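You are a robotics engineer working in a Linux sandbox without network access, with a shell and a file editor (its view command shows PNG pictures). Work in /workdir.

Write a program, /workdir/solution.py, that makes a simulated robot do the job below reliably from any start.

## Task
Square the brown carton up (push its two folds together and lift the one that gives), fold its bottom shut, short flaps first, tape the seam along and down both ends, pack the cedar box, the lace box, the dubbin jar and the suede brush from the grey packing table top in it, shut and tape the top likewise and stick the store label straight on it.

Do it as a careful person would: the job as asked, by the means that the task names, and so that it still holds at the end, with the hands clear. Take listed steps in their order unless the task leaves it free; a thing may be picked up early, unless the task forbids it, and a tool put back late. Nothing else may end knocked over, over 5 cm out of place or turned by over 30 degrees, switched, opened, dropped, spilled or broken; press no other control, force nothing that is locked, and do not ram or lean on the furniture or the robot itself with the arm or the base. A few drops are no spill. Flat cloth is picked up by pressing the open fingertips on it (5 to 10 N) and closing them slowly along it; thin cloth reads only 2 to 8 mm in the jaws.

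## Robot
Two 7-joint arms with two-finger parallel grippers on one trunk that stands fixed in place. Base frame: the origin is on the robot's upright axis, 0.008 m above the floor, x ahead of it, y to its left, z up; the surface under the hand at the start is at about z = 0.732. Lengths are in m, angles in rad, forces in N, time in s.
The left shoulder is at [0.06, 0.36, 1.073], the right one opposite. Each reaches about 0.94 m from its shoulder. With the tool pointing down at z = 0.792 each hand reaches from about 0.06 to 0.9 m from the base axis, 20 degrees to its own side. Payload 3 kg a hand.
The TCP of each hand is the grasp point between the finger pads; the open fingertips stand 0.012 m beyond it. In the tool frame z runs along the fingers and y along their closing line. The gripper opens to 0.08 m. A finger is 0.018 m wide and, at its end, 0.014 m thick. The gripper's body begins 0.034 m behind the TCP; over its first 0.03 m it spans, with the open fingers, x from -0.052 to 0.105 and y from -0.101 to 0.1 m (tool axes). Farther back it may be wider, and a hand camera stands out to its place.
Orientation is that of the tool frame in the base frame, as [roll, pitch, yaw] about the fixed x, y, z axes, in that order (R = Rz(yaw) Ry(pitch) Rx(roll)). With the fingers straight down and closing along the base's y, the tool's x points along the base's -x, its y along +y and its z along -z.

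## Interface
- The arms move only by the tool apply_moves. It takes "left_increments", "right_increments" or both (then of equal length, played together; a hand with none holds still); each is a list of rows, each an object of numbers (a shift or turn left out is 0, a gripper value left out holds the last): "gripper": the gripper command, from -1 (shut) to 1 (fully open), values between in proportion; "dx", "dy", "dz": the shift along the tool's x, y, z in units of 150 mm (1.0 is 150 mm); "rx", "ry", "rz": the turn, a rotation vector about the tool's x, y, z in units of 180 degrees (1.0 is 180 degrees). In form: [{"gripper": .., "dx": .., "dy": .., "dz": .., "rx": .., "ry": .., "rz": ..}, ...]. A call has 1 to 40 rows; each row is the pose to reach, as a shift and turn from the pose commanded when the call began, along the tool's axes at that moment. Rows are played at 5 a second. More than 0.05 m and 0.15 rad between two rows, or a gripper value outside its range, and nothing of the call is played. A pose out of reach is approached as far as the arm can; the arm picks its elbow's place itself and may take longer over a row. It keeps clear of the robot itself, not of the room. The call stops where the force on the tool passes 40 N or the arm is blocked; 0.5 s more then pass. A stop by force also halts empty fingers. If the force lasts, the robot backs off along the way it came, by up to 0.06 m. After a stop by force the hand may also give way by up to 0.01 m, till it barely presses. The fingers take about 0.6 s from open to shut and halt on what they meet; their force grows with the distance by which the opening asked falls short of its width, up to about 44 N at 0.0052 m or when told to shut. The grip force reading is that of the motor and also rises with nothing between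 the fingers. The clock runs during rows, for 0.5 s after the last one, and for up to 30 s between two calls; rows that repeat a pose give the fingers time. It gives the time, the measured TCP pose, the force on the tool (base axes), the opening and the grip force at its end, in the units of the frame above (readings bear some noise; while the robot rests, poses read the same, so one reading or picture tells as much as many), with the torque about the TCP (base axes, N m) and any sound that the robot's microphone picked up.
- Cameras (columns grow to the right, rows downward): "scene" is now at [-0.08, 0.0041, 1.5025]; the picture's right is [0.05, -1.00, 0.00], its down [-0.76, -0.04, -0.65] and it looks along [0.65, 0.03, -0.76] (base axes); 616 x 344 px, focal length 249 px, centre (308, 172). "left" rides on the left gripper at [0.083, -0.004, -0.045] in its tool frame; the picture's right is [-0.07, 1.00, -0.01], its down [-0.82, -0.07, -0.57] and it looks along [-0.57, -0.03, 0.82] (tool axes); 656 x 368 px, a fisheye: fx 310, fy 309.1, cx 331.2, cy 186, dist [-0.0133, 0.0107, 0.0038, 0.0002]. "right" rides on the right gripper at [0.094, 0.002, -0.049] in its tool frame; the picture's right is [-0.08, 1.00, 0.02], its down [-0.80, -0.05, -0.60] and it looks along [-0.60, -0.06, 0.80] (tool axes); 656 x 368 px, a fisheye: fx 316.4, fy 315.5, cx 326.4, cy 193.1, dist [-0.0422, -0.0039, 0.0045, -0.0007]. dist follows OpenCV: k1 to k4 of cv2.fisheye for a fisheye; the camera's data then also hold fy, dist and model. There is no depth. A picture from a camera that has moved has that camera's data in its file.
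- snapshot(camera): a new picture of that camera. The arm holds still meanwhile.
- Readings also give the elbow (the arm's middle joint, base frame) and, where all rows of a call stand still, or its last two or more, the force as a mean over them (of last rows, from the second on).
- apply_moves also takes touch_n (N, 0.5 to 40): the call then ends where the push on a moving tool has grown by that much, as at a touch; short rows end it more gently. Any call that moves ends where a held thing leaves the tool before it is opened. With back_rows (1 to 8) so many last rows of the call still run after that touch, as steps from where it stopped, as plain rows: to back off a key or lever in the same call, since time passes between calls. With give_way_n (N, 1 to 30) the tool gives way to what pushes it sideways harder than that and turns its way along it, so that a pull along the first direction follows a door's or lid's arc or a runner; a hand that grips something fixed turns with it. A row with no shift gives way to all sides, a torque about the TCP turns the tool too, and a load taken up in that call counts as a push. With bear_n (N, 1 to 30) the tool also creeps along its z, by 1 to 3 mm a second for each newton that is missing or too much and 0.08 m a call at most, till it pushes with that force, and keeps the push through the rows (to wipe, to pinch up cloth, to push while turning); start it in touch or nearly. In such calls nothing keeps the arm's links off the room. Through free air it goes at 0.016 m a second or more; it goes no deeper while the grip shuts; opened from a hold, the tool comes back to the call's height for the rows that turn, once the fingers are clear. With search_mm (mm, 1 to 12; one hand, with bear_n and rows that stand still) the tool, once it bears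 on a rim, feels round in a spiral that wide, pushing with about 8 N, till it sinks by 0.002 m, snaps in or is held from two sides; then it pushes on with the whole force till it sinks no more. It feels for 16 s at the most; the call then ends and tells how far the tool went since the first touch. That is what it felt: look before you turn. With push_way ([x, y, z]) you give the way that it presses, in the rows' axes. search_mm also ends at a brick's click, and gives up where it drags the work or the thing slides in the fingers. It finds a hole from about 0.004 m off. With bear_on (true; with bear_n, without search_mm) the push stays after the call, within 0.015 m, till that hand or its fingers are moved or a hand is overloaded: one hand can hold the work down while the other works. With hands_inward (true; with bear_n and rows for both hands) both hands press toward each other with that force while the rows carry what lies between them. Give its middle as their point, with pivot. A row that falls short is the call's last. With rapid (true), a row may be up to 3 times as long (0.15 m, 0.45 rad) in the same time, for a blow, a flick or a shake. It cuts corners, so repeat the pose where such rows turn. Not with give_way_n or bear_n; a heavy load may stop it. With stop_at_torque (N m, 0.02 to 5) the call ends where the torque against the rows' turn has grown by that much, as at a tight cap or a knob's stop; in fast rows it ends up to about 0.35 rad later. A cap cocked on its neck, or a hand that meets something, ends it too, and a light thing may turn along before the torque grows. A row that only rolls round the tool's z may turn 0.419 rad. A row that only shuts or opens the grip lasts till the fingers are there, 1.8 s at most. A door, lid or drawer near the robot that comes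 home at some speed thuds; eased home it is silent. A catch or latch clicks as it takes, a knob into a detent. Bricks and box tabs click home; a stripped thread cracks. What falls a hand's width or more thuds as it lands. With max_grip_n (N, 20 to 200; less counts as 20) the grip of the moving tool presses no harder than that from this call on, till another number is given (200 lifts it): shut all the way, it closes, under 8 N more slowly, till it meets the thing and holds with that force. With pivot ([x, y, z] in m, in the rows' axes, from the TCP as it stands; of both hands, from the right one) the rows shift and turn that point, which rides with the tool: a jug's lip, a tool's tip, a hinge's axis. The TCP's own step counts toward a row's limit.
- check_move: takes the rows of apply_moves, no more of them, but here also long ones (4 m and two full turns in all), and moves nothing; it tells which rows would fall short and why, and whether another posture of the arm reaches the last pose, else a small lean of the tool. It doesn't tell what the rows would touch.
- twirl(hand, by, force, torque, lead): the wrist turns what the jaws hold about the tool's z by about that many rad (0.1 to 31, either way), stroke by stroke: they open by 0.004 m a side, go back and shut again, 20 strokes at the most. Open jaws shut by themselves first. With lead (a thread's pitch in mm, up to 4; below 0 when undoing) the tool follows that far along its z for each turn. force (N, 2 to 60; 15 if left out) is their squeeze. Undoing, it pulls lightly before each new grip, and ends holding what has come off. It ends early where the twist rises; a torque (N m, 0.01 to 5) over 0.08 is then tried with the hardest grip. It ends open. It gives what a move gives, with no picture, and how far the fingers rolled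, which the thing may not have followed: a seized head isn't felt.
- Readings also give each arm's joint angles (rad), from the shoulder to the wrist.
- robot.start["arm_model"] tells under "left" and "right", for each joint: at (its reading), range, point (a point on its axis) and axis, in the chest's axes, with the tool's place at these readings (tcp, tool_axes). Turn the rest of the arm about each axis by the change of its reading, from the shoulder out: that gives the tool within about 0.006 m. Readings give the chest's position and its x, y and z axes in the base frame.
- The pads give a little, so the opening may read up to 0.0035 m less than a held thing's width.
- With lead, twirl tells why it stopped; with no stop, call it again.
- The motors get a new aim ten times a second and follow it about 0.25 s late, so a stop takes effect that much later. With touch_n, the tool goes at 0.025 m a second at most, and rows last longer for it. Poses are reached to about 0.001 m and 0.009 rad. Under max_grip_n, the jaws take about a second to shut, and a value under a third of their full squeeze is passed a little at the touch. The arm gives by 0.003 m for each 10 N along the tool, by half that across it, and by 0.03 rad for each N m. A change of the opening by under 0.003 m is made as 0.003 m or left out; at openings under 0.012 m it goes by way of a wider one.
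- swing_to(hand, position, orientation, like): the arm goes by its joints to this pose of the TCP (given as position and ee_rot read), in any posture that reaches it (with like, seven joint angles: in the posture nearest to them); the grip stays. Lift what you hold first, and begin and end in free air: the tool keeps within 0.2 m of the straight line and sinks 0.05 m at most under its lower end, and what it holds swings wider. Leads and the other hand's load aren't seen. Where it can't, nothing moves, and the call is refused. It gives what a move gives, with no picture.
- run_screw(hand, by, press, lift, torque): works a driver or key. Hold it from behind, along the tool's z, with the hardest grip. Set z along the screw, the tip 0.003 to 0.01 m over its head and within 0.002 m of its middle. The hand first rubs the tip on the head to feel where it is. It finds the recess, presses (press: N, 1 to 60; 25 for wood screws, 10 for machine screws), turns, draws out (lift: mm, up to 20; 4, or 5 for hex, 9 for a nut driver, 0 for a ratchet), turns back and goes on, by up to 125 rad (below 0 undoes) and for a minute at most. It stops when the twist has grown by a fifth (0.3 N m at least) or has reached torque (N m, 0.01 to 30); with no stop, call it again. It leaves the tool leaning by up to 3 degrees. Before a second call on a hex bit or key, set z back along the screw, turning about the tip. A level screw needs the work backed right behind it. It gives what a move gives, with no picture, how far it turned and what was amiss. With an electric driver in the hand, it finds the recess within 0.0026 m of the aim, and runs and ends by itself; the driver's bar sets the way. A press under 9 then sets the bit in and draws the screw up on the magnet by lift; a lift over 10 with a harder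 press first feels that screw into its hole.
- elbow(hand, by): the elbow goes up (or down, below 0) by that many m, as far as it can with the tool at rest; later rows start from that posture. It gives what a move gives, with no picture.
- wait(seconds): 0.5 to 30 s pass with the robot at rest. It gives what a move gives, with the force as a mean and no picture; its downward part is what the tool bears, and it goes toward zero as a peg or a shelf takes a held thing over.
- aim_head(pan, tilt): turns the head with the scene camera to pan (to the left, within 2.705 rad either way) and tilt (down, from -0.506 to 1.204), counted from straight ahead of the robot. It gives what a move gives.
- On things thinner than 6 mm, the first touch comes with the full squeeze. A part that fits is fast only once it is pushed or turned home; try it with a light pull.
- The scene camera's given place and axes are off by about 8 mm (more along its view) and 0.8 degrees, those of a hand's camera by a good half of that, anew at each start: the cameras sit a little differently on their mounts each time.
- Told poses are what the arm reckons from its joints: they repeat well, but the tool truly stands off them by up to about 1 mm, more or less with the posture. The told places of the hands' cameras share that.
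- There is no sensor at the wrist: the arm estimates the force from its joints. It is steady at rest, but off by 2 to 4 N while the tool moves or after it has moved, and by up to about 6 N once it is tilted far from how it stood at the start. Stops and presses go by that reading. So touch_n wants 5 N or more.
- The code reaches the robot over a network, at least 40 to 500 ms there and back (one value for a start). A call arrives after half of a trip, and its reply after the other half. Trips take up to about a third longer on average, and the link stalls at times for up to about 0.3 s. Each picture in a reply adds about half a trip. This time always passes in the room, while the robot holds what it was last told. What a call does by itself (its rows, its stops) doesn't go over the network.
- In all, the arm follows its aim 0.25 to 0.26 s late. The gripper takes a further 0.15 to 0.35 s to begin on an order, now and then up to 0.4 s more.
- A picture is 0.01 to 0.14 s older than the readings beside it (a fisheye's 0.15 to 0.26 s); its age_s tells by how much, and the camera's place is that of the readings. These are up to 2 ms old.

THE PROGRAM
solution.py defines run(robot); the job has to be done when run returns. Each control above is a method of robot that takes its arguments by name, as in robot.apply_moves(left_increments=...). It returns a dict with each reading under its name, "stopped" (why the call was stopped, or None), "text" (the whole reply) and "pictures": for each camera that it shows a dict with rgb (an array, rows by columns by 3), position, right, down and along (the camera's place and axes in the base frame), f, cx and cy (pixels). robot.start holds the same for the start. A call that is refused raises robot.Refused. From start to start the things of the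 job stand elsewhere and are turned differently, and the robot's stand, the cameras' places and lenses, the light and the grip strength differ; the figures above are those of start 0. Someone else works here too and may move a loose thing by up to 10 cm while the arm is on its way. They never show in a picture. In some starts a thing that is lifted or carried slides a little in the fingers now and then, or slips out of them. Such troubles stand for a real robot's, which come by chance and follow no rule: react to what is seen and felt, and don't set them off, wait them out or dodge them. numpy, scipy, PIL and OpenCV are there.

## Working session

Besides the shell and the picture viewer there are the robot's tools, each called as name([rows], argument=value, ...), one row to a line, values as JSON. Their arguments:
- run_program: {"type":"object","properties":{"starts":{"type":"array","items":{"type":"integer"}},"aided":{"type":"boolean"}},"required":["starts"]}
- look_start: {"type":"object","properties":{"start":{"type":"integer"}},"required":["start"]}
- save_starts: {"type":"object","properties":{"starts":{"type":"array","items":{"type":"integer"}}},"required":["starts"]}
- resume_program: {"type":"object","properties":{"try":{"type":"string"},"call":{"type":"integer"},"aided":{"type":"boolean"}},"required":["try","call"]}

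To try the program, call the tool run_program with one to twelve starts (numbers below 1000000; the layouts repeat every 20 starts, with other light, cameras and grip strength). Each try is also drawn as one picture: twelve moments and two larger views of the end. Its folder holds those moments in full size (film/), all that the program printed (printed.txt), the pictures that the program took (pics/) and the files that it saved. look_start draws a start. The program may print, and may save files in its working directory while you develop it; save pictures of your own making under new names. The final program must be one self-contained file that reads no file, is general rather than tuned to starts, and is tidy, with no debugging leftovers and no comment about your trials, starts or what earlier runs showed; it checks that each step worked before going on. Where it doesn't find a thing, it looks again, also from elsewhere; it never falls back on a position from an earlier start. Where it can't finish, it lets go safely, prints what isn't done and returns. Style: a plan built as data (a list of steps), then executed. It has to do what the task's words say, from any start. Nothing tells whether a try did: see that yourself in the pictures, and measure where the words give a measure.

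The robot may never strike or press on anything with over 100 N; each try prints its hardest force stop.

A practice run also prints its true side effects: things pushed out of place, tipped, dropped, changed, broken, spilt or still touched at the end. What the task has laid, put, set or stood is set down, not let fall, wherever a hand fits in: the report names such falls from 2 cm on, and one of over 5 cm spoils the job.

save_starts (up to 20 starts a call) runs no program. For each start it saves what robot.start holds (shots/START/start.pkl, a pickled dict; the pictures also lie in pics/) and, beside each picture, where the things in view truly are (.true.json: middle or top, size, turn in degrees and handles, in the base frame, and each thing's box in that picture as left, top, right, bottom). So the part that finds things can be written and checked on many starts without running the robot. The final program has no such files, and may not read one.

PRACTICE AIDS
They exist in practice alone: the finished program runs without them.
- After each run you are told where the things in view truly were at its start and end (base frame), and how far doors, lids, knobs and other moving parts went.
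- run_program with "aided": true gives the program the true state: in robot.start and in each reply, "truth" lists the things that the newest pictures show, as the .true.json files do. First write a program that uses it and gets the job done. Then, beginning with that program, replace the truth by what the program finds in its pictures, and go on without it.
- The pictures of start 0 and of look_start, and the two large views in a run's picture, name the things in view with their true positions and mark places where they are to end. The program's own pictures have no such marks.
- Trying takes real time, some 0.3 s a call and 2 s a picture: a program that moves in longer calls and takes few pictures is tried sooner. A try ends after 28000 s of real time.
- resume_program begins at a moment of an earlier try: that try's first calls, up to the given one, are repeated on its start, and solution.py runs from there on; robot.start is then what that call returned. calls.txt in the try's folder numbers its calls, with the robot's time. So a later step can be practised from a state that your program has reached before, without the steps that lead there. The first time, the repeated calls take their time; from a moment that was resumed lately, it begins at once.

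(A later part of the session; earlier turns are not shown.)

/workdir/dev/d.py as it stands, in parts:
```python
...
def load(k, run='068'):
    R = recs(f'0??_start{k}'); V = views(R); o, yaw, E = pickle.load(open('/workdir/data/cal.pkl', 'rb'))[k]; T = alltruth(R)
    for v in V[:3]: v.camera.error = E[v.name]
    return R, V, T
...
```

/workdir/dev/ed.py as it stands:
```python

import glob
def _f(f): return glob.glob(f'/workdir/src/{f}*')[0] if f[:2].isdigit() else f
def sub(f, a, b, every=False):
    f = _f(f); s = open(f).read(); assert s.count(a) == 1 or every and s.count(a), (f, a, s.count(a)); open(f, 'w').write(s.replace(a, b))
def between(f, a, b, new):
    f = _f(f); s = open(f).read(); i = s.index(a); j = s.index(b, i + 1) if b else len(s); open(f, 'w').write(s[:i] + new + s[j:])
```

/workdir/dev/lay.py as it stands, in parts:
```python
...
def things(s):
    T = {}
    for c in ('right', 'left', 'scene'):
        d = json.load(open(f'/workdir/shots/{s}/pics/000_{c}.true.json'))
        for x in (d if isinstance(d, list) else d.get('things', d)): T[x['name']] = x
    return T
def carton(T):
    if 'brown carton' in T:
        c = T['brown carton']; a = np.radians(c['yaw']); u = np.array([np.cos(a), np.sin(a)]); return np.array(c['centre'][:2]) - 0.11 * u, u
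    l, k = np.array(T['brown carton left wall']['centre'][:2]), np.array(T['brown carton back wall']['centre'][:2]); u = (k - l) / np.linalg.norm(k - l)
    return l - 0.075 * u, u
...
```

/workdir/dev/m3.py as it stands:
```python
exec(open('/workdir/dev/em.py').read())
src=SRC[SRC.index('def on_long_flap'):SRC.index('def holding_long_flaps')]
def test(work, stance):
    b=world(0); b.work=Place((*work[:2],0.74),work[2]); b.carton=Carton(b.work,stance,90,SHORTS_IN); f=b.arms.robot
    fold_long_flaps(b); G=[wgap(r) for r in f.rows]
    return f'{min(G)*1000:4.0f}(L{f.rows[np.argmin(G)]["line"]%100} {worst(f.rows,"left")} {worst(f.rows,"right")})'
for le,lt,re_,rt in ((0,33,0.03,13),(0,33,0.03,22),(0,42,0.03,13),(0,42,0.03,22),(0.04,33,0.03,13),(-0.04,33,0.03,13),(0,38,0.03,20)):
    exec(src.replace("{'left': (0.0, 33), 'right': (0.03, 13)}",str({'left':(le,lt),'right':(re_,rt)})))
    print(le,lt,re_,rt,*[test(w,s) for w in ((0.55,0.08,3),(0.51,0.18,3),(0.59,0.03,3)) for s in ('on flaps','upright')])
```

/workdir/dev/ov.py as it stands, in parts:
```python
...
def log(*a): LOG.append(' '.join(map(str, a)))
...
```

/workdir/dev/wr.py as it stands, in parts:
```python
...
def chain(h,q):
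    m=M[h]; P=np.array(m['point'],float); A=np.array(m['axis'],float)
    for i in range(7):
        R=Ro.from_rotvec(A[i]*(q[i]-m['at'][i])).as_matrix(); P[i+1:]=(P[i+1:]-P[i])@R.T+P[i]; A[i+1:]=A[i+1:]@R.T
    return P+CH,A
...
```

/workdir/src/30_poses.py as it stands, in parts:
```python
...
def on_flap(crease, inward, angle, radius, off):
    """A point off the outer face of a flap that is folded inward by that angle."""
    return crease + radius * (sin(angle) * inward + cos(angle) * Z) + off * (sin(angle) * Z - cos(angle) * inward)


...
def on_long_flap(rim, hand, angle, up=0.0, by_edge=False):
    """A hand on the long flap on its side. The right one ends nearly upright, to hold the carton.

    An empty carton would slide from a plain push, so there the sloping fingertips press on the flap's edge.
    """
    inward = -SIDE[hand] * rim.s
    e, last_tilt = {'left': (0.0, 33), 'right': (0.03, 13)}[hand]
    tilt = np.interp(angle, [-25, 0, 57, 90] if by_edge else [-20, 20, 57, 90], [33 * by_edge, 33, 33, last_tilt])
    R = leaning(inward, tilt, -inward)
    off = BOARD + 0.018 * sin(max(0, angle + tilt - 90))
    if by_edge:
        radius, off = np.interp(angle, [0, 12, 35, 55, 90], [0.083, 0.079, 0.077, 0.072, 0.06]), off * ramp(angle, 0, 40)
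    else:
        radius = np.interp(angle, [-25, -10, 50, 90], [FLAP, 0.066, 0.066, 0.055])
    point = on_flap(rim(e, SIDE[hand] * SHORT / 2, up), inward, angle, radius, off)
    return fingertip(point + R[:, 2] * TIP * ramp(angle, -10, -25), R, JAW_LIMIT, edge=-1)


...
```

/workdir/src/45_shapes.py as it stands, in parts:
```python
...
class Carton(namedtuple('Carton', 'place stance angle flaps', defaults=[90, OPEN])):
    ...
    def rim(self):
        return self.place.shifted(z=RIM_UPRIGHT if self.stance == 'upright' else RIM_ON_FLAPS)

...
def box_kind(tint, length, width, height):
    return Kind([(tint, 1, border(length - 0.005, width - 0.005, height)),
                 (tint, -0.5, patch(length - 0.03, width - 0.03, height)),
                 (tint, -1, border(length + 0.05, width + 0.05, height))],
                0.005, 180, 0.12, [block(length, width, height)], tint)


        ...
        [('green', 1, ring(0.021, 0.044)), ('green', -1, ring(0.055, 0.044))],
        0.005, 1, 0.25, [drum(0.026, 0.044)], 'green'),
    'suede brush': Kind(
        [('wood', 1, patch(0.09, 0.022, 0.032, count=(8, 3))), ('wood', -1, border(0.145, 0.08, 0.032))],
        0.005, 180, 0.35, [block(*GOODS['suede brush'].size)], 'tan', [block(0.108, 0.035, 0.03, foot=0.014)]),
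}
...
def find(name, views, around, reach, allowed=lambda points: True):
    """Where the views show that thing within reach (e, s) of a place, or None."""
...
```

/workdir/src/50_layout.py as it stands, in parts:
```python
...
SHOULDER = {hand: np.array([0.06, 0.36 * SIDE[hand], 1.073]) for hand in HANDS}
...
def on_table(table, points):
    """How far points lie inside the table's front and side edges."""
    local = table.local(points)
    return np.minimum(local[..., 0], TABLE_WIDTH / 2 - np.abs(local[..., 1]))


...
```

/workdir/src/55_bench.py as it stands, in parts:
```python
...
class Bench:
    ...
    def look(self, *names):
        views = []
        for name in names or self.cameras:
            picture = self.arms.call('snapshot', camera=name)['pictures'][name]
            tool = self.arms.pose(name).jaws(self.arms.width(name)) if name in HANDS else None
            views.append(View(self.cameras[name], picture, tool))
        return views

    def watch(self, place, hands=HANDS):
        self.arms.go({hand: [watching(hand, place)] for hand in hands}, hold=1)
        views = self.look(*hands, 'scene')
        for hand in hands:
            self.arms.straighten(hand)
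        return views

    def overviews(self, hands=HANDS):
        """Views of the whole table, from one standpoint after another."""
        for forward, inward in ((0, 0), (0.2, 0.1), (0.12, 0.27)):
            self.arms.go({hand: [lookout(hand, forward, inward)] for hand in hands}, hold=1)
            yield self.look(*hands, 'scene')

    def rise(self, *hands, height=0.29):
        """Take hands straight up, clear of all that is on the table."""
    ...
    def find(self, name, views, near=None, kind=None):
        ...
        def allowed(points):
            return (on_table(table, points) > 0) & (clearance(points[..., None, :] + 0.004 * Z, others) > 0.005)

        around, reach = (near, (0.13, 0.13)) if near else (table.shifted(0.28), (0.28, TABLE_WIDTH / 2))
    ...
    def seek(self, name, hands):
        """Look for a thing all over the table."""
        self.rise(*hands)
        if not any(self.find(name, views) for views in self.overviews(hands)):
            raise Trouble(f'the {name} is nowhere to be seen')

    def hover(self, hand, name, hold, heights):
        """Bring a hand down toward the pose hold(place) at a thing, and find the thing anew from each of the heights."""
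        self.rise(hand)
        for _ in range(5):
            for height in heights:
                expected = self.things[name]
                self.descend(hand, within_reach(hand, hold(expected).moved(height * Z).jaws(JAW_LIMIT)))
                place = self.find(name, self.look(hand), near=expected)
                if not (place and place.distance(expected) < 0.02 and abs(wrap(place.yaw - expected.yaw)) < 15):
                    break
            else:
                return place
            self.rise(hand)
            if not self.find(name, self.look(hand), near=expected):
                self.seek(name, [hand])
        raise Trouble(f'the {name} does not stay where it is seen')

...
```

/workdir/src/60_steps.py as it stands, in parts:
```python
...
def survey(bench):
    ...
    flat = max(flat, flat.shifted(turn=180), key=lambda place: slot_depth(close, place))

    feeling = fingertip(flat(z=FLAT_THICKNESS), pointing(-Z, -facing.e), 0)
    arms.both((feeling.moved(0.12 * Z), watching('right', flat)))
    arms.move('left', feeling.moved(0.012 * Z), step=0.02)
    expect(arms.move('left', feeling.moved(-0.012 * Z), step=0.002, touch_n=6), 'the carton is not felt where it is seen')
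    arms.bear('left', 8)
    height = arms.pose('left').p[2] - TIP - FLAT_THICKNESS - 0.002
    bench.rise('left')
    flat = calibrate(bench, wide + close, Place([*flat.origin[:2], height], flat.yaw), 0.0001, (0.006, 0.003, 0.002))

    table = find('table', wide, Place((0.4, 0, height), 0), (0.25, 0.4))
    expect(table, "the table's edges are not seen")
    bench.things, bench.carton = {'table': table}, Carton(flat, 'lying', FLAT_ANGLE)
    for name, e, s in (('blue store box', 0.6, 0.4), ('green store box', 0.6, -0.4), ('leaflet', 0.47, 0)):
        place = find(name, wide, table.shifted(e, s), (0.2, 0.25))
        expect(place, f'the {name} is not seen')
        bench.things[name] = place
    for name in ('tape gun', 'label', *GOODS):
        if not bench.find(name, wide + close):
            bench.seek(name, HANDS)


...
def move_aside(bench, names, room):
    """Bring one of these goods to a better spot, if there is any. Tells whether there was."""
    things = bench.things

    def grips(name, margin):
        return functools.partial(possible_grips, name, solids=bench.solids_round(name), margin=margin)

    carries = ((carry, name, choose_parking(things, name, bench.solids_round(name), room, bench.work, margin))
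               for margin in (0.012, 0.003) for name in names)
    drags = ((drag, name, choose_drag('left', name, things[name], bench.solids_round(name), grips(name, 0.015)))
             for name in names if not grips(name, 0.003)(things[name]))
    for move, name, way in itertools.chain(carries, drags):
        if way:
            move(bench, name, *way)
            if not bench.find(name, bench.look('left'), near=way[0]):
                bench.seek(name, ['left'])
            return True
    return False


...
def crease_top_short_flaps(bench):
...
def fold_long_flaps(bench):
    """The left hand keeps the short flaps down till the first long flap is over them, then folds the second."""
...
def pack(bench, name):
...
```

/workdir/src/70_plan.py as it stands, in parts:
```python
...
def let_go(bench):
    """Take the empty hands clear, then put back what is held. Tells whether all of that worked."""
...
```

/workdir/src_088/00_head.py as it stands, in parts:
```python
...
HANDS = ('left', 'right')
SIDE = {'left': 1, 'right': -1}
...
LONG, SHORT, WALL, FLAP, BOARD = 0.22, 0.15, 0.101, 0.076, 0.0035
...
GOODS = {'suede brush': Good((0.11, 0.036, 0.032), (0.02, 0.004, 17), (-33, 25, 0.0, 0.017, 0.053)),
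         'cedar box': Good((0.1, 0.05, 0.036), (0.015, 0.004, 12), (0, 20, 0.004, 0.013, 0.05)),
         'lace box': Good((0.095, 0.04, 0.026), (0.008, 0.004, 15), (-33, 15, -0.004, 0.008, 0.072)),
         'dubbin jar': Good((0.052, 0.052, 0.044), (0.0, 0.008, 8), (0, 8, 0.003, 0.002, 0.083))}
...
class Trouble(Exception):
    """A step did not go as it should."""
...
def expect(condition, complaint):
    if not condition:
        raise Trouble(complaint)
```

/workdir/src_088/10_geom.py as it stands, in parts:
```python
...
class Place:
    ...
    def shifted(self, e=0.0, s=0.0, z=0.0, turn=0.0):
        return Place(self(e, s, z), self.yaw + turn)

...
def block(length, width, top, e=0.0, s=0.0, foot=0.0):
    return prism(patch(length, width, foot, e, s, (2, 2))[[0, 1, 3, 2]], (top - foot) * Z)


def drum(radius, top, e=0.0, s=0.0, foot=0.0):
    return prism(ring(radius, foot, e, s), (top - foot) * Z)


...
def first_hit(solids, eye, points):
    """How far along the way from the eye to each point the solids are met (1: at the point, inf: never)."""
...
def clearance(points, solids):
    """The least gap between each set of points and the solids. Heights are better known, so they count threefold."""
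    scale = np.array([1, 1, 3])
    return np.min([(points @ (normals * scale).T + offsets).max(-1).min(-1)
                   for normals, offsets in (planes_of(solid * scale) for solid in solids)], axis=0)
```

```bash
cd /workdir && sed -i 's/^for le,lt,re_,rt in .*/for le,lt,re_,rt in ((0.03,33,0.03,18),(0.03,37,0.03,17),(0.03,40,0.03,18)):/' dev/m3.py && OMP_NUM_THREADS=1 python3 dev/m3.py; sed -n 1,98p src/40_camera.py
```

```text
0.03 33 0.03 18    6(L93 J2=60 J2=57)   17(L93 J2=60 J2=57)   -6(L89 J2=60 J2=56)    6(L89 J6=58 J6=55)   -2(L93 J2=60 J2=57)    7(L93 J6=59 J2=57)
0.03 37 0.03 17   13(L89 J2=60 J2=57)   21(L89 J2=60 J2=57)   -6(L89 J2=60 J2=56)    6(L89 J6=58 J6=55)    6(L93 J2=60 J2=57)   15(L93 J6=60 J2=57)
0.03 40 0.03 18   13(L89 J2=60 J2=57)   21(L89 J2=60 J2=57)   -6(L89 J2=60 J2=56)    6(L89 J6=58 J6=55)    9(L93 J2=60 J2=57)   17(L93 J6=60 J2=57)
# ---------------------------------------------------------------- seeing

# How much a pixel is of a tint, from u = (r - g) / mean, w = (g - b) / mean and its light against the table's.
TINTS = {
    'grey': lambda u, w, light: ramp(np.hypot(u, w), 0.11, 0.04) * ramp(light, 0.35, 0.5),
    'tan': lambda u, w, light: ramp(w, 0.09, 0.22) * ramp(u, -0.06, 0.02) * ramp(u - w, 0.4, 0.2),
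    'wood': lambda u, w, light: ramp(w, 0.06, 0.14) * ramp(u, -0.06, 0) * ramp(u - w, 0.3, 0.1) * ramp(light, 0.5, 0.8),
    'orange': lambda u, w, light: ramp(u + w, 0.75, 0.95) * ramp(w, 0.2, 0.35),
    'red': lambda u, w, light: ramp(u - w, 0.06, 0.3) * ramp(u, 0.05, 0.15),
    'scarlet': lambda u, w, light: ramp(u - w, 0.4, 0.7) * ramp(u, 0.4, 0.6),
    'blue': lambda u, w, light: ramp(-u - w, 0.08, 0.3) * ramp(w, 0.05, 0),
    'green': lambda u, w, light: ramp(w - u, 0.1, 0.35) * ramp(u, 0.02, -0.04) * ramp(w, 0, 0.08),
    'dark': lambda u, w, light: ramp(light, 0.85, 0.5) * ramp(np.hypot(u, w), 0.6, 0.35),
}
# Mixes of r, g and b in which a tint stands out against the table, shadows or not.
CONTRASTS = {'tan': (0.4, 0.6, -1), 'red': (1, -1.5, 0.5), 'scarlet': (0.5, -1, 0.5), 'blue': (-0.7, -0.3, 1),
             'green': (-1, 1.5, -0.5), 'white': (0.15, 0.15, 0.15), 'paper': (-0.1, 0, 0.4)}


def commonest(hues):
    near = np.linalg.norm(hues[:, None] - hues, axis=2) < 0.025
    return np.median(hues[near[near.sum(1).argmax()]], axis=0)


class Camera:
    """What is learnt about a camera: its mounting error as a shift and a turn (rad), and the hue it gives to grey."""

    def __init__(self, doubt):
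        self.doubt, self.error, self.hue = np.repeat(doubt, 3), np.zeros(6), None


class View:
    """One picture, with the pose of the hand that carried the camera."""

    def __init__(self, camera, picture, tool=None):
        self.camera, self.tool, self.layers = camera, tool, {}
        self.told_position = np.array(picture['position'], float)
        self.told_axes = np.array([picture['right'], picture['down'], picture['along']], float)
        self.focal = np.array([picture['f'], picture.get('fy', picture['f'])], float)
        self.centre = np.array([picture['cx'], picture['cy']], float)
        self.fisheye = np.r_[1, picture['dist']][::-1] if picture.get('model') == 'fisheye' else None
        self.rgb = cv2.GaussianBlur(np.asarray(picture['rgb'], np.float32), (0, 0), 0.6) + 1
        hues, light = self.rgb / self.rgb.mean(2, keepdims=True), self.rgb.mean(2)
        if camera.hue is None:
            pixels = self.pixels(patch(0.3, 1.0, TABLE_HEIGHT, e=0.6, count=(15, 40)))
            column, row = pixels[self.shows(pixels)].astype(int).T
            camera.hue = commonest(np.vstack([np.ones(3), *(hue for hue in hues[row, column] if np.ptp(hue) < 0.3)]))
        grey = (np.abs(hues - camera.hue).max(2) < 0.04) & (light > 50)
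        self.rgb /= camera.hue * np.median(np.append(light[grey], 150))

    @property
    def position(self):
        return self.told_position + self.camera.error[:3] @ self.told_axes

    @property
    def axes(self):
        return cv2.Rodrigues(self.camera.error[3:])[0] @ self.told_axes

    def pixels(self, points):
        q = (np.asarray(points, float) - self.position) @ self.axes.T
        if self.fisheye is None:
            return q[..., :2] / np.maximum(q[..., 2:], 0.01) * self.focal + self.centre
        off_axis = np.arctan2(np.hypot(q[..., 0], q[..., 1]), q[..., 2])[..., None]
        radius = off_axis * np.polyval(self.fisheye, np.minimum(off_axis, 1.2) ** 2)
        return unit(q[..., :2]) * radius * self.focal + self.centre

    def shows(self, pixels, margin=1):
        inside = ((pixels > margin) & (pixels < np.array(self.rgb.shape[1::-1]) - 1 - margin)).all(-1)
        if self.fisheye is None:
            return inside
        return inside & (np.linalg.norm(pixels - self.centre, axis=-1) < 0.46 * self.rgb.shape[1] - margin)

    def tint(self, name):
        if name not in self.layers:
            r, g, b = cv2.split(self.rgb)
            light = (r + g + b) / 3 + 0.02
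            self.layers[name] = TINTS[name]((r - g) / light, (g - b) / light, light)
        return self.layers[name]

    def contrast(self, name):
        return np.maximum(self.rgb @ np.float32(CONTRASTS[name]), -0.02)


def sample(image, pixels):
    return ndimage.map_coordinates(image, [pixels[..., 1], pixels[..., 0]], order=1, mode='nearest')


def tint_at(views, tint, points):
    """How much of that tint the views see at these points; nearer views count for more."""
    total, weights = 0, 1e-9
    for view in views:
        pixels = view.pixels(points)
        sight = view.position - points
        weight = view.shows(pixels) * np.abs(sight[..., 2]) / np.linalg.norm(sight, axis=-1) ** 3
        total, weights = total + weight * sample(view.tint(tint), pixels), weights + weight
    return total / weights
```

```bash
cd /workdir && python3 - <<'E'
exec(open('dev/ed.py').read())
sub('30', "e, last_tilt = {'left': (0.0, 33), 'right': (0.03, 13)}[hand]", "last_tilt = {'left': 38, 'right': 17}[hand]")
sub('30', "point = on_flap(rim(e, SIDE[hand] * SHORT / 2, up)", "point = on_flap(rim(0.03, SIDE[hand] * SHORT / 2, up)")
sub('55', '''        """Look for a thing all over the table."""
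        self.rise(*hands)
        if not any(self.find(name, views) for views in self.overviews(hands)):
            raise Trouble(f'the {name} is nowhere to be seen')
''', '''        """Look for a thing all over the table, and make sure of it from close by. Tells whether it is there."""
        self.rise(*hands)
        known = dict(self.things)
        round_carton = (self.watch(self.carton.place.shifted(e, 0.06), hands) for e in (0.18, -0.15) if name in GOODS)
        for views in itertools.chain(self.overviews(hands), round_carton):
            place = self.find(name, views)
            if place and any(self.find(name, [view], near=place) for view in self.watch(place, hands) if view.tool):
                return True
            self.things.update(known)
        return False
''')
sub('55', '''            if not self.find(name, self.look(hand), near=expected):
                self.seek(name, [hand])
''', '''            self.find_again(hand, name, expected)
''')
sub('55', '''    def hover(self''', '''    def find_again(self, hand, name, near):
        expect(self.find(name, self.look(hand), near) or self.seek(name, [hand]), f'the {name} is nowhere to be seen')

    def hover(self''')
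sub('60', '''        if not bench.find(name, wide + close):
            bench.seek(name, HANDS)
''', '''        expect(bench.find(name, wide + close) or bench.seek(name, HANDS), f'the {name} is nowhere to be seen')
''')
sub('60', '''            if not bench.find(name, bench.look('left'), near=way[0]):
                bench.seek(name, ['left'])
''', '''            bench.find_again('left', name, way[0])
''')
sub('60', '''        bench.rise('left')
        if any(bench.find(name, views) for views in bench.overviews()):
            raise''', '''        if bench.seek(name, HANDS):
            raise''')
sub('55', '''            return (on_table(table, points) > 0) & (clearance(points[..., None, :] + 0.004 * Z, others) > 0.005)
''', '''            in_reach = np.linalg.norm(points - SHOULDER['left' if name in GOODS else 'right'], axis=-1) < 1.0
            return in_reach & (on_table(table, points) > 0) & (clearance(points[..., None, :] + 0.004 * Z, others) > 0.005)
''')
E
grep -n 'STEP 14\|#439\|#444' runs/094_start125/log.txt | head -4; cat build.py; python3 - <<'E'
import pickle, numpy as np
W=pickle.load(open('/workdir/data/world20.pkl','rb'))
for n,sy in (('cedar box',1),('lace box',1),('dubbin jar',1),('suede brush',1),('tape gun',-1),('label',-1)):
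    print(n, max(np.linalg.norm(np.array(W[k][n][:3])-[0.06,0.36*sy,1.073]) for k in range(20)).round(2))
E
```

```text
401:STEP 14 pack the dubbin jar @412
421:  #439 t780 L0 l* [0.58  0.369 1.19 ] F[2 0 0] w79.9 r [ 0.579 -0.371  1.149] F[1 0 0] w79.9 
426:  #444 t787 L0 l [0.38 0.47 1.15] F[1 0 1] w79.9 r [ 0.38 -0.47  1.15] F[ 0  1 -2] w79.9 
427:STEP 14 pack the dubbin jar @444
"""build.py [run first] [last] : dev build (optionally resuming at step `first` of a run);  build.py final"""
import os, sys, glob, re, pickle, base64
src = ''.join(open(f).read() for f in sorted(glob.glob('/workdir/src/*.py'))); a = sys.argv[1:]
if a == ['final']:
    src = ''.join(l for l in src.splitlines(True) if '# DEV' not in l)
else:
    calls, state, first = 0, None, 0
    if a and not a[0].isdigit():
        first = int(a[1]); calls, st = pickle.load(open(glob.glob(f'/workdir/runs/{a[0]}/states.pkl')[0], 'rb'))[first]; state = base64.b64encode(pickle.dumps(st)).decode(); print('resume', a[0], 'call', calls); a = a[2:]
    names = re.findall(r'^def (\w+)', open('/workdir/src/60_steps.py').read(), re.M)
    src += f'\nCALLS0, STATE, FIRST, LAST, STEPNAMES = {calls}, {state!r}, {first}, {int(a[0]) if a else 99}, {names}\n' + open('/workdir/dev/ov.py').read()
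if os.environ.get('EXP'): src += open(os.environ['EXP']).read() + "\nSTEPNAMES.append('exp'); PLAN = (PLAN if LAST < 99 else []) + [wrapped(98, Step('exp', exp))]\n"
compile(src, 's', 'exec'); open('/workdir/solution.py', 'w').write(src)
cedar box 0.79
lace box 0.83
dubbin jar 0.87
suede brush 0.77
tape gun 0.8
label 0.87
```

```bash
cd /workdir && cat > dev/x10.py <<'E'

def exp(bench):
    print('seek', bench.seek('dubbin jar', HANDS), bench.things['dubbin jar'].values)
    print('seek cedar', bench.seek('cedar box', HANDS), 'lace', bench.seek('lace box', HANDS), 'brush', bench.seek('suede brush', HANDS))
    for n in list(GOODS)[:3]: bench.things.pop(n, None)
    let_go(bench); pack(bench, 'dubbin jar'); print('seek jar', bench.seek('dubbin jar', HANDS)); bench.things.pop('dubbin jar', None)
    crease_top_short_flaps(bench); fold_long_flaps(bench)
E
EXP=dev/x10.py python3 build.py 094_start125 14
```

```text
resume 094_start125 call 412
```

resume_program(try="094_start125", call=444, aided=true)

```text
start 125: the program ran to its end; ended at 1084 s after 235 calls; force stops 2, the hardest at 53 N; side effects: none; picture: runs/095_start125/film.png
truly, at the start (base frame, m): brown carton middle [0.548, -0.058, 0.749], turned -100.0 degrees; cedar box middle [0.643, 0.218, 0.766], turned -43.0 degrees; brown carton inside top [0.504, -0.051, 0.826], turned -100.0 degrees; lace box middle [0.763, 0.099, 0.761], turned 171.0 degrees; dubbin jar middle [0.72, -0.095, 0.77], turned 149.0 degrees; suede brush middle [0.448, 0.3, 0.764], turned 90.0 degrees; store label middle [0.446, -0.568, 0.823], turned -100.0 degrees; red tape gun middle [0.501, -0.417, 0.777], turned 13.0 degrees; brown carton back wall middle [0.522, -0.206, 0.758], turned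 to 178.0 degrees (shut 90.0, open 0.0); brown carton back bottom flap middle [0.435, -0.191, 0.758], turned to 0.0 degrees (shut 90.0, open 0.0); brown carton back top flap middle [0.61, -0.221, 0.758], turned to 0.0 degrees (shut 90.0, open 0.0); brown carton left top flap middle [0.637, -0.038, 0.756], turned to 0.0 degrees (shut 90.0, open 0.0); brown carton left wall middle [0.553, -0.023, 0.756], turned to 2.0 degrees (shut 90.0, open 0.0); label feeder middle [0.483, -0.575, 0.785], turned -100.0 degrees; brown carton left bottom flap middle [0.47, -0.009, 0.756], turned to 0.0 degrees (shut 90.0, open 0.0); brown carton front top flap middle [0.635, -0.073, 0.749], turned to 0.0 degrees (shut 90.0, open 0.0)
truly, at the end (base frame, m): brown carton middle [0.556, 0.004, 0.8], turned -178.0 degrees; dubbin jar middle [0.555, 0.084, 0.809], turned 112.0 degrees; store label middle [0.446, -0.568, 0.823], turned -100.0 degrees; brown carton back top flap middle [0.546, 0.132, 0.88], turned to 40.7 degrees (shut 90.0, open 0.0); brown carton front top flap middle [0.556, 0.032, 0.876], turned to 47.9 degrees (shut 90.0, open 0.0); brown carton back wall middle [0.545, 0.157, 0.8], turned to 92.5 degrees (shut 90.0, open 0.0); brown carton right top flap middle [0.477, 0.079, 0.848], turned to 88.5 degrees (shut 90.0, open 0.0); brown carton left top flap middle [0.624, 0.082, 0.848], turned to 88.6 degrees (shut 90.0, open 0.0); brown carton right wall middle [0.439, 0.077, 0.8], turned to 87.5 degrees (shut 90.0, open 0.0); brown carton left wall middle [0.662, 0.084, 0.8], turned to 87.5 degrees (shut 90.0, open 0.0); red tape gun middle [0.5, -0.418, 0.777], turned 13.0 degrees; brown carton left bottom flap middle [0.624, 0.082, 0.753], turned to 89.8 degrees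 (shut 90.0, open 0.0)
truly, parts that move: brown carton back wall turns from 90 (shut) to 0 (open) degrees: 178 at the start, 52.2 to 178 on the way, 92.5 at the end; brown carton back bottom flap turns from 90 (shut) to 0 (open) degrees: 0 at the start, -2 to 90.3 on the way, 90.1 at the end; brown carton back top flap turns from 90 (shut) to 0 (open) degrees: 0 at the start, -49.9 to 90.3 on the way, 40.7 at the end; brown carton left top flap turns from 90 (shut) to 0 (open) degrees: 0 at the start, 0 to 97.6 on the way, 88.6 at the end; brown carton left wall turns from 90 (shut) to 0 (open) degrees: 2 at the start, 2 to 127.8 on the way, 87.5 at the end; brown carton left bottom flap turns from 90 (shut) to 0 (open) degrees: 0 at the start, 0 to 98.7 on the way, 89.8 at the end; brown carton front top flap turns from 90 (shut) to 0 (open) degrees: 0 at the start, -49.8 to 90.3 on the way, 47.9 at the end; brown carton front bottom flap turns from 90 (shut) to 0 (open) degrees: 0 at the start, -2.3 to 90.3 on the way, 90.1 at the end
seek True [0.677 0.223 0.748 5.249]
seek cedar True lace False brush False
Trying to exp: the left hand is empty
seek True [ 0.772  0.276  0.748 -8.957]
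seek cedar True lace False brush True
seek jar False
The carton is packed, taped and labelled.
```

```bash
cd /workdir && grep -v '^  #' runs/095_start125/log.txt | cut -c1-120 | uniq -c | head -90; grep -B12 '^FAIL' runs/095_start125/log.txt | cut -c1-70 | head -3;  grep -B6 -A1 'left the tool' runs/095_start125/log.txt | cut -c1-70
```

```text
      1 STEP 98 exp @412
      3 FIND dubbin jar none
      1 FIND dubbin jar [ 0.679  0.222 -6.262] [0.77 0.52] [-0. -3.]
      1 FIND dubbin jar [0.677 0.223 5.249] [0.89 0.7 ] [-2. -2.]
      1 FIND cedar box [ 0.425 -0.466 12.795] [0.29 0.39] [-131. -549.]
      1 FIND cedar box none
      1 FIND cedar box [  0.532  -0.334 -68.869] [0.21 0.33] [ -24. -417.]
      5 FIND lace box none
      5 FIND suede brush none
      1 FIND dubbin jar [0.68  0.225 0.909] [0.96 0.58] [1. 0.]
      1 FIND dubbin jar [ 0.676  0.223 -0.274] [0.85 0.78] [-3. -2.]
      1 FAIL Slipped('the left hand is empty') [2119, 2137, 1892, 1469, 1440, 1430, 350, 337, 398]
      1 STEP 98 exp @512
      1 FIND dubbin jar [ 0.776  0.278 -8.697] [0.59 0.35] [ 3. -1.]
      1 FIND dubbin jar [ 0.772  0.276 -8.957] [0.89 0.83] [-1. -3.]
      1 FIND cedar box none
      1 FIND cedar box [ 0.407 -0.451 13.027] [0.24 0.42] [-149. -534.]
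      1 FIND cedar box none
      1 FIND cedar box [ 0.406 -0.468 12.811] [0.23 0.41] [-150. -551.]
      5 FIND lace box none
      1 FIND suede brush [  0.463  -0.005 -72.865] [0.45 0.33] [-35. -86.]
      1 FIND suede brush [ 0.571 -0.065 -1.811] [0.64 0.42] [  73. -146.]
      1 FIND dubbin jar [ 0.774  0.279 -4.702] [0.94 0.71] [ 1. -0.]
      1 FIND dubbin jar [ 0.774  0.278 -2.393] [0.95 0.66] [ 1. -1.]
      1 CARTON upright [0.551 0.081] 1.7 92.7 [-52   0 -50  -1] agr 0.97 | true [0.55  0.081 0.8  ] yaw -178.0 tilt 90 btf=-50 b
      1 PACKED dubbin jar 2.8217008
      5 FIND dubbin jar none
      1 CARTON upright [0.55 0.08] 1.7 92.7 [-51   1 -50  -1] agr 0.93 0.67 | true [0.55  0.081 0.8  ] yaw -178.0 tilt 90 bbf=90
      1 CARTON upright [0.55 0.08] 2.0 92.9 [-51  60 -50  60] agr 0.86 0.68 | true [0.551 0.081 0.8  ] yaw -178.0 tilt 90 bbf=90
      1 CARTON upright [0.55 0.08] 1.9 93.1 [-51  64 -50  63] agr 0.90 0.57 | true [0.551 0.081 0.8  ] yaw -178.0 tilt 90 bbf=90
      1 CARTON upright [0.55  0.081] 2.0 92.7 [49 90 43 90] agr 0.86 0.37 | true [0.55  0.081 0.8  ] yaw -178.0 tilt 90 btf=41 b
  #491 t872 L2137 l [0.38 0.47 1.15] F[0 0 1] w79.9 r* [ 0.38 -0.47  1
  #492 t873 L2137 l [0.38 0.47 1.15] F[0 0 0] w79.9 r [ 0.38 -0.47  1.
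  #493 t874 L1422 l [0.38 0.47 1.15] F[0 0 0] w79.9 r* [ 0.38 -0.47  1
  #496 t882 L1402 l* [0.68  0.226 0.834] F[0 0 0] w79.9 r [ 0.38  -0.4
FIND dubbin jar [ 0.676  0.223 -0.274] [0.85 0.78] [-3. -2.]
  #498 t884 L1403 l* [0.675 0.223 0.817] F[1 0 0] w76.0 r [ 0.38  -0.4
  #499 t886 L1404 l* [0.675 0.223 0.781] F[2 0 0] w76.0 r [ 0.38  -0.4
  #500 t889 L1405 l* [0.675 0.223 0.781] F[1 0 0] w51.8 r [ 0.38  -0.4
  #501 t891 L1439 l* [0.675 0.223 1.001] F[ 2  1 -2] w51.8 r [ 0.381 -
  #502 t894 L1430 l* [0.741 0.263 0.884] F[ 2 -1 -1] w33.5 r [ 0.38  -
FAIL Slipped('the left hand is empty') [2119, 2137, 1892, 1469, 1440, 
```

```bash
cd /workdir && cat > dev/fs.py <<'E'
import glob, re, sys, numpy as np
np.set_printoptions(precision=2, suppress=True, linewidth=200)
D={}
for run in sorted(sum([glob.glob(f'/workdir/runs/{a}*/log.txt') for a in sys.argv[1:]],[])):
    step=0
    for l in open(run):
        if l.startswith('STEP'): step=int(l.split()[1])
        m=re.match(r'FIND ([a-z ]+) \[.*?\] \[(.*?)\] \[(.*?)\]',l)
        if m:
            s=[float(x) for x in m[2].split()]; e=np.hypot(*[float(x) for x in m[3].split()])
            D.setdefault((m[1],step>0,e<10),[]).append([*s,e])
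for k in sorted(D):
    a=np.array(D[k]); print(k,len(a),'score',np.percentile(a[:,0],[0,5,50]),'agr',np.percentile(a[:,1],[0,5,50]),'err',np.percentile(a[:,2],[50,100]))
E
python3 dev/fs.py 083 084 085 086 087 088 094
```

```text
('cedar box', False, np.True_) 38 score [0.55 0.65 0.72] agr [0.67 0.68 0.81] err [1.41 4.  ]
('cedar box', True, np.False_) 1 score [0.76 0.76 0.76] agr [0.49 0.49 0.49] err [14.87 14.87]
('cedar box', True, np.True_) 96 score [0.65 0.73 0.87] agr [0.37 0.56 0.93] err [1.41 9.49]
('dubbin jar', False, np.True_) 38 score [0.53 0.6  0.8 ] agr [0.72 0.74 0.86] err [1.41 4.47]
('dubbin jar', True, np.False_) 1 score [0.36 0.36 0.36] agr [0.46 0.46 0.46] err [983.49 983.49]
('dubbin jar', True, np.True_) 134 score [0.69 0.9  0.94] agr [0.45 0.59 0.69] err [2.  5.1]
('fallen gun', True, np.False_) 4 score [1.3  1.3  1.34] agr [0.52 0.53 0.65] err [41.95 74.81]
('label', False, np.True_) 38 score [2.99 3.03 3.17] agr [0.82 0.85 0.95] err [1.41 4.12]
('label', True, np.False_) 3 score [2.53 2.55 2.78] agr [0.4 0.4 0.4] err [548.85 565.11]
('label', True, np.True_) 24 score [3.25 3.25 3.31] agr [0.73 1.   1.  ] err [1.   2.24]
('lace box', False, np.True_) 38 score [0.48 0.53 0.68] agr [0.58 0.63 0.69] err [1.   3.16]
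('lace box', True, np.False_) 1 score [0.28 0.28 0.28] agr [0.34 0.34 0.34] err [43.93 43.93]
('lace box', True, np.True_) 197 score [0.49 0.62 0.8 ] agr [0.41 0.49 0.85] err [1.41 9.22]
('suede brush', False, np.True_) 38 score [0.7  0.7  0.95] agr [0.6  0.66 0.71] err [1.41 5.  ]
('suede brush', True, np.False_) 10 score [0.51 0.51 0.56] agr [0.46 0.46 0.47] err [31.2  36.22]
('suede brush', True, np.True_) 118 score [0.53 0.86 0.97] agr [0.4  0.64 0.72] err [1.41 6.08]
('tape gun', False, np.True_) 38 score [2.48 2.68 2.83] agr [0.73 0.79 0.85] err [1.71 3.61]
('tape gun', True, np.False_) 36 score [1.22 1.25 1.46] agr [0.33 0.33 0.36] err [ 27.29 459.31]
('tape gun', True, np.True_) 186 score [1.27 2.65 2.85] agr [0.33 0.52 0.74] err [1.41 8.94]
```

```bash
cd /workdir && grep -n -A14 '^def first_hit' src/*.py | cut -d- -f3- ; python3 - <<'E'
exec(open('dev/ed.py').read())
sub('45', "0.005, 180, 0.12, [block(length, width, height)], tint)", "0.005, 180, 0.33, [block(length, width, height)], tint)")
sub('45', "0.005, 1, 0.25, [drum(0.026, 0.044)], 'green')", "0.005, 1, 0.4, [drum(0.026, 0.044)], 'green')")
sub('45', "0.005, 180, 0.35, [block(*GOODS['suede brush'].size)]", "0.005, 180, 0.45, [block(*GOODS['suede brush'].size)]")
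sub('55', '''            if place and any(self.find(name, [view], near=place) for view in self.watch(place, hands) if view.tool):
                return True
''', '''            for view in self.watch(place, hands)[:-1] if place else ():
                seen = self.find(name, [view], near=place)
                if seen and first_hit(self.carton.solids, view.position, seen(z=0.03)) > 1:
                    return True
''')
E
python3 build.py && python3 - <<'E'
exec(open('/workdir/dev/d.py').read())
print(first_hit([block(0.1,0.1,0.1)], np.array([0,0,1.]), np.array([0,0,0.03])), first_hit([block(0.1,0.1,0.1)], np.array([0,0,1.]), np.array([0.2,0,0.03])))
E
```

```text
src/10_geom.py:160:def first_hit(solids, eye, points):
    """How far along the way from the eye to each point the solids are met (1: at the point, inf: never)."""
    first = np.full(points.shape[:-1], np.inf)
    for normals, offsets in map(planes_of, solids):
        along = (points - eye) @ normals.T + 1e-12
        cut = -(normals @ eye + offsets) / along
        enters, leaves = np.where(along < 0, cut, 0).max(-1), np.where(along > 0, cut, np.inf).min(-1)
        first = np.where(enters < leaves, np.minimum(first, enters), first)
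    return first


def clearance(points, solids):
    """The least gap between each set of points and the solids. Heights are better known, so they count threefold."""
    scale = np.array([1, 1, 3])
    return np.min([(points @ (normals * scale).T + offsets).max(-1).min(-1)
0.9278350515473484 inf
```

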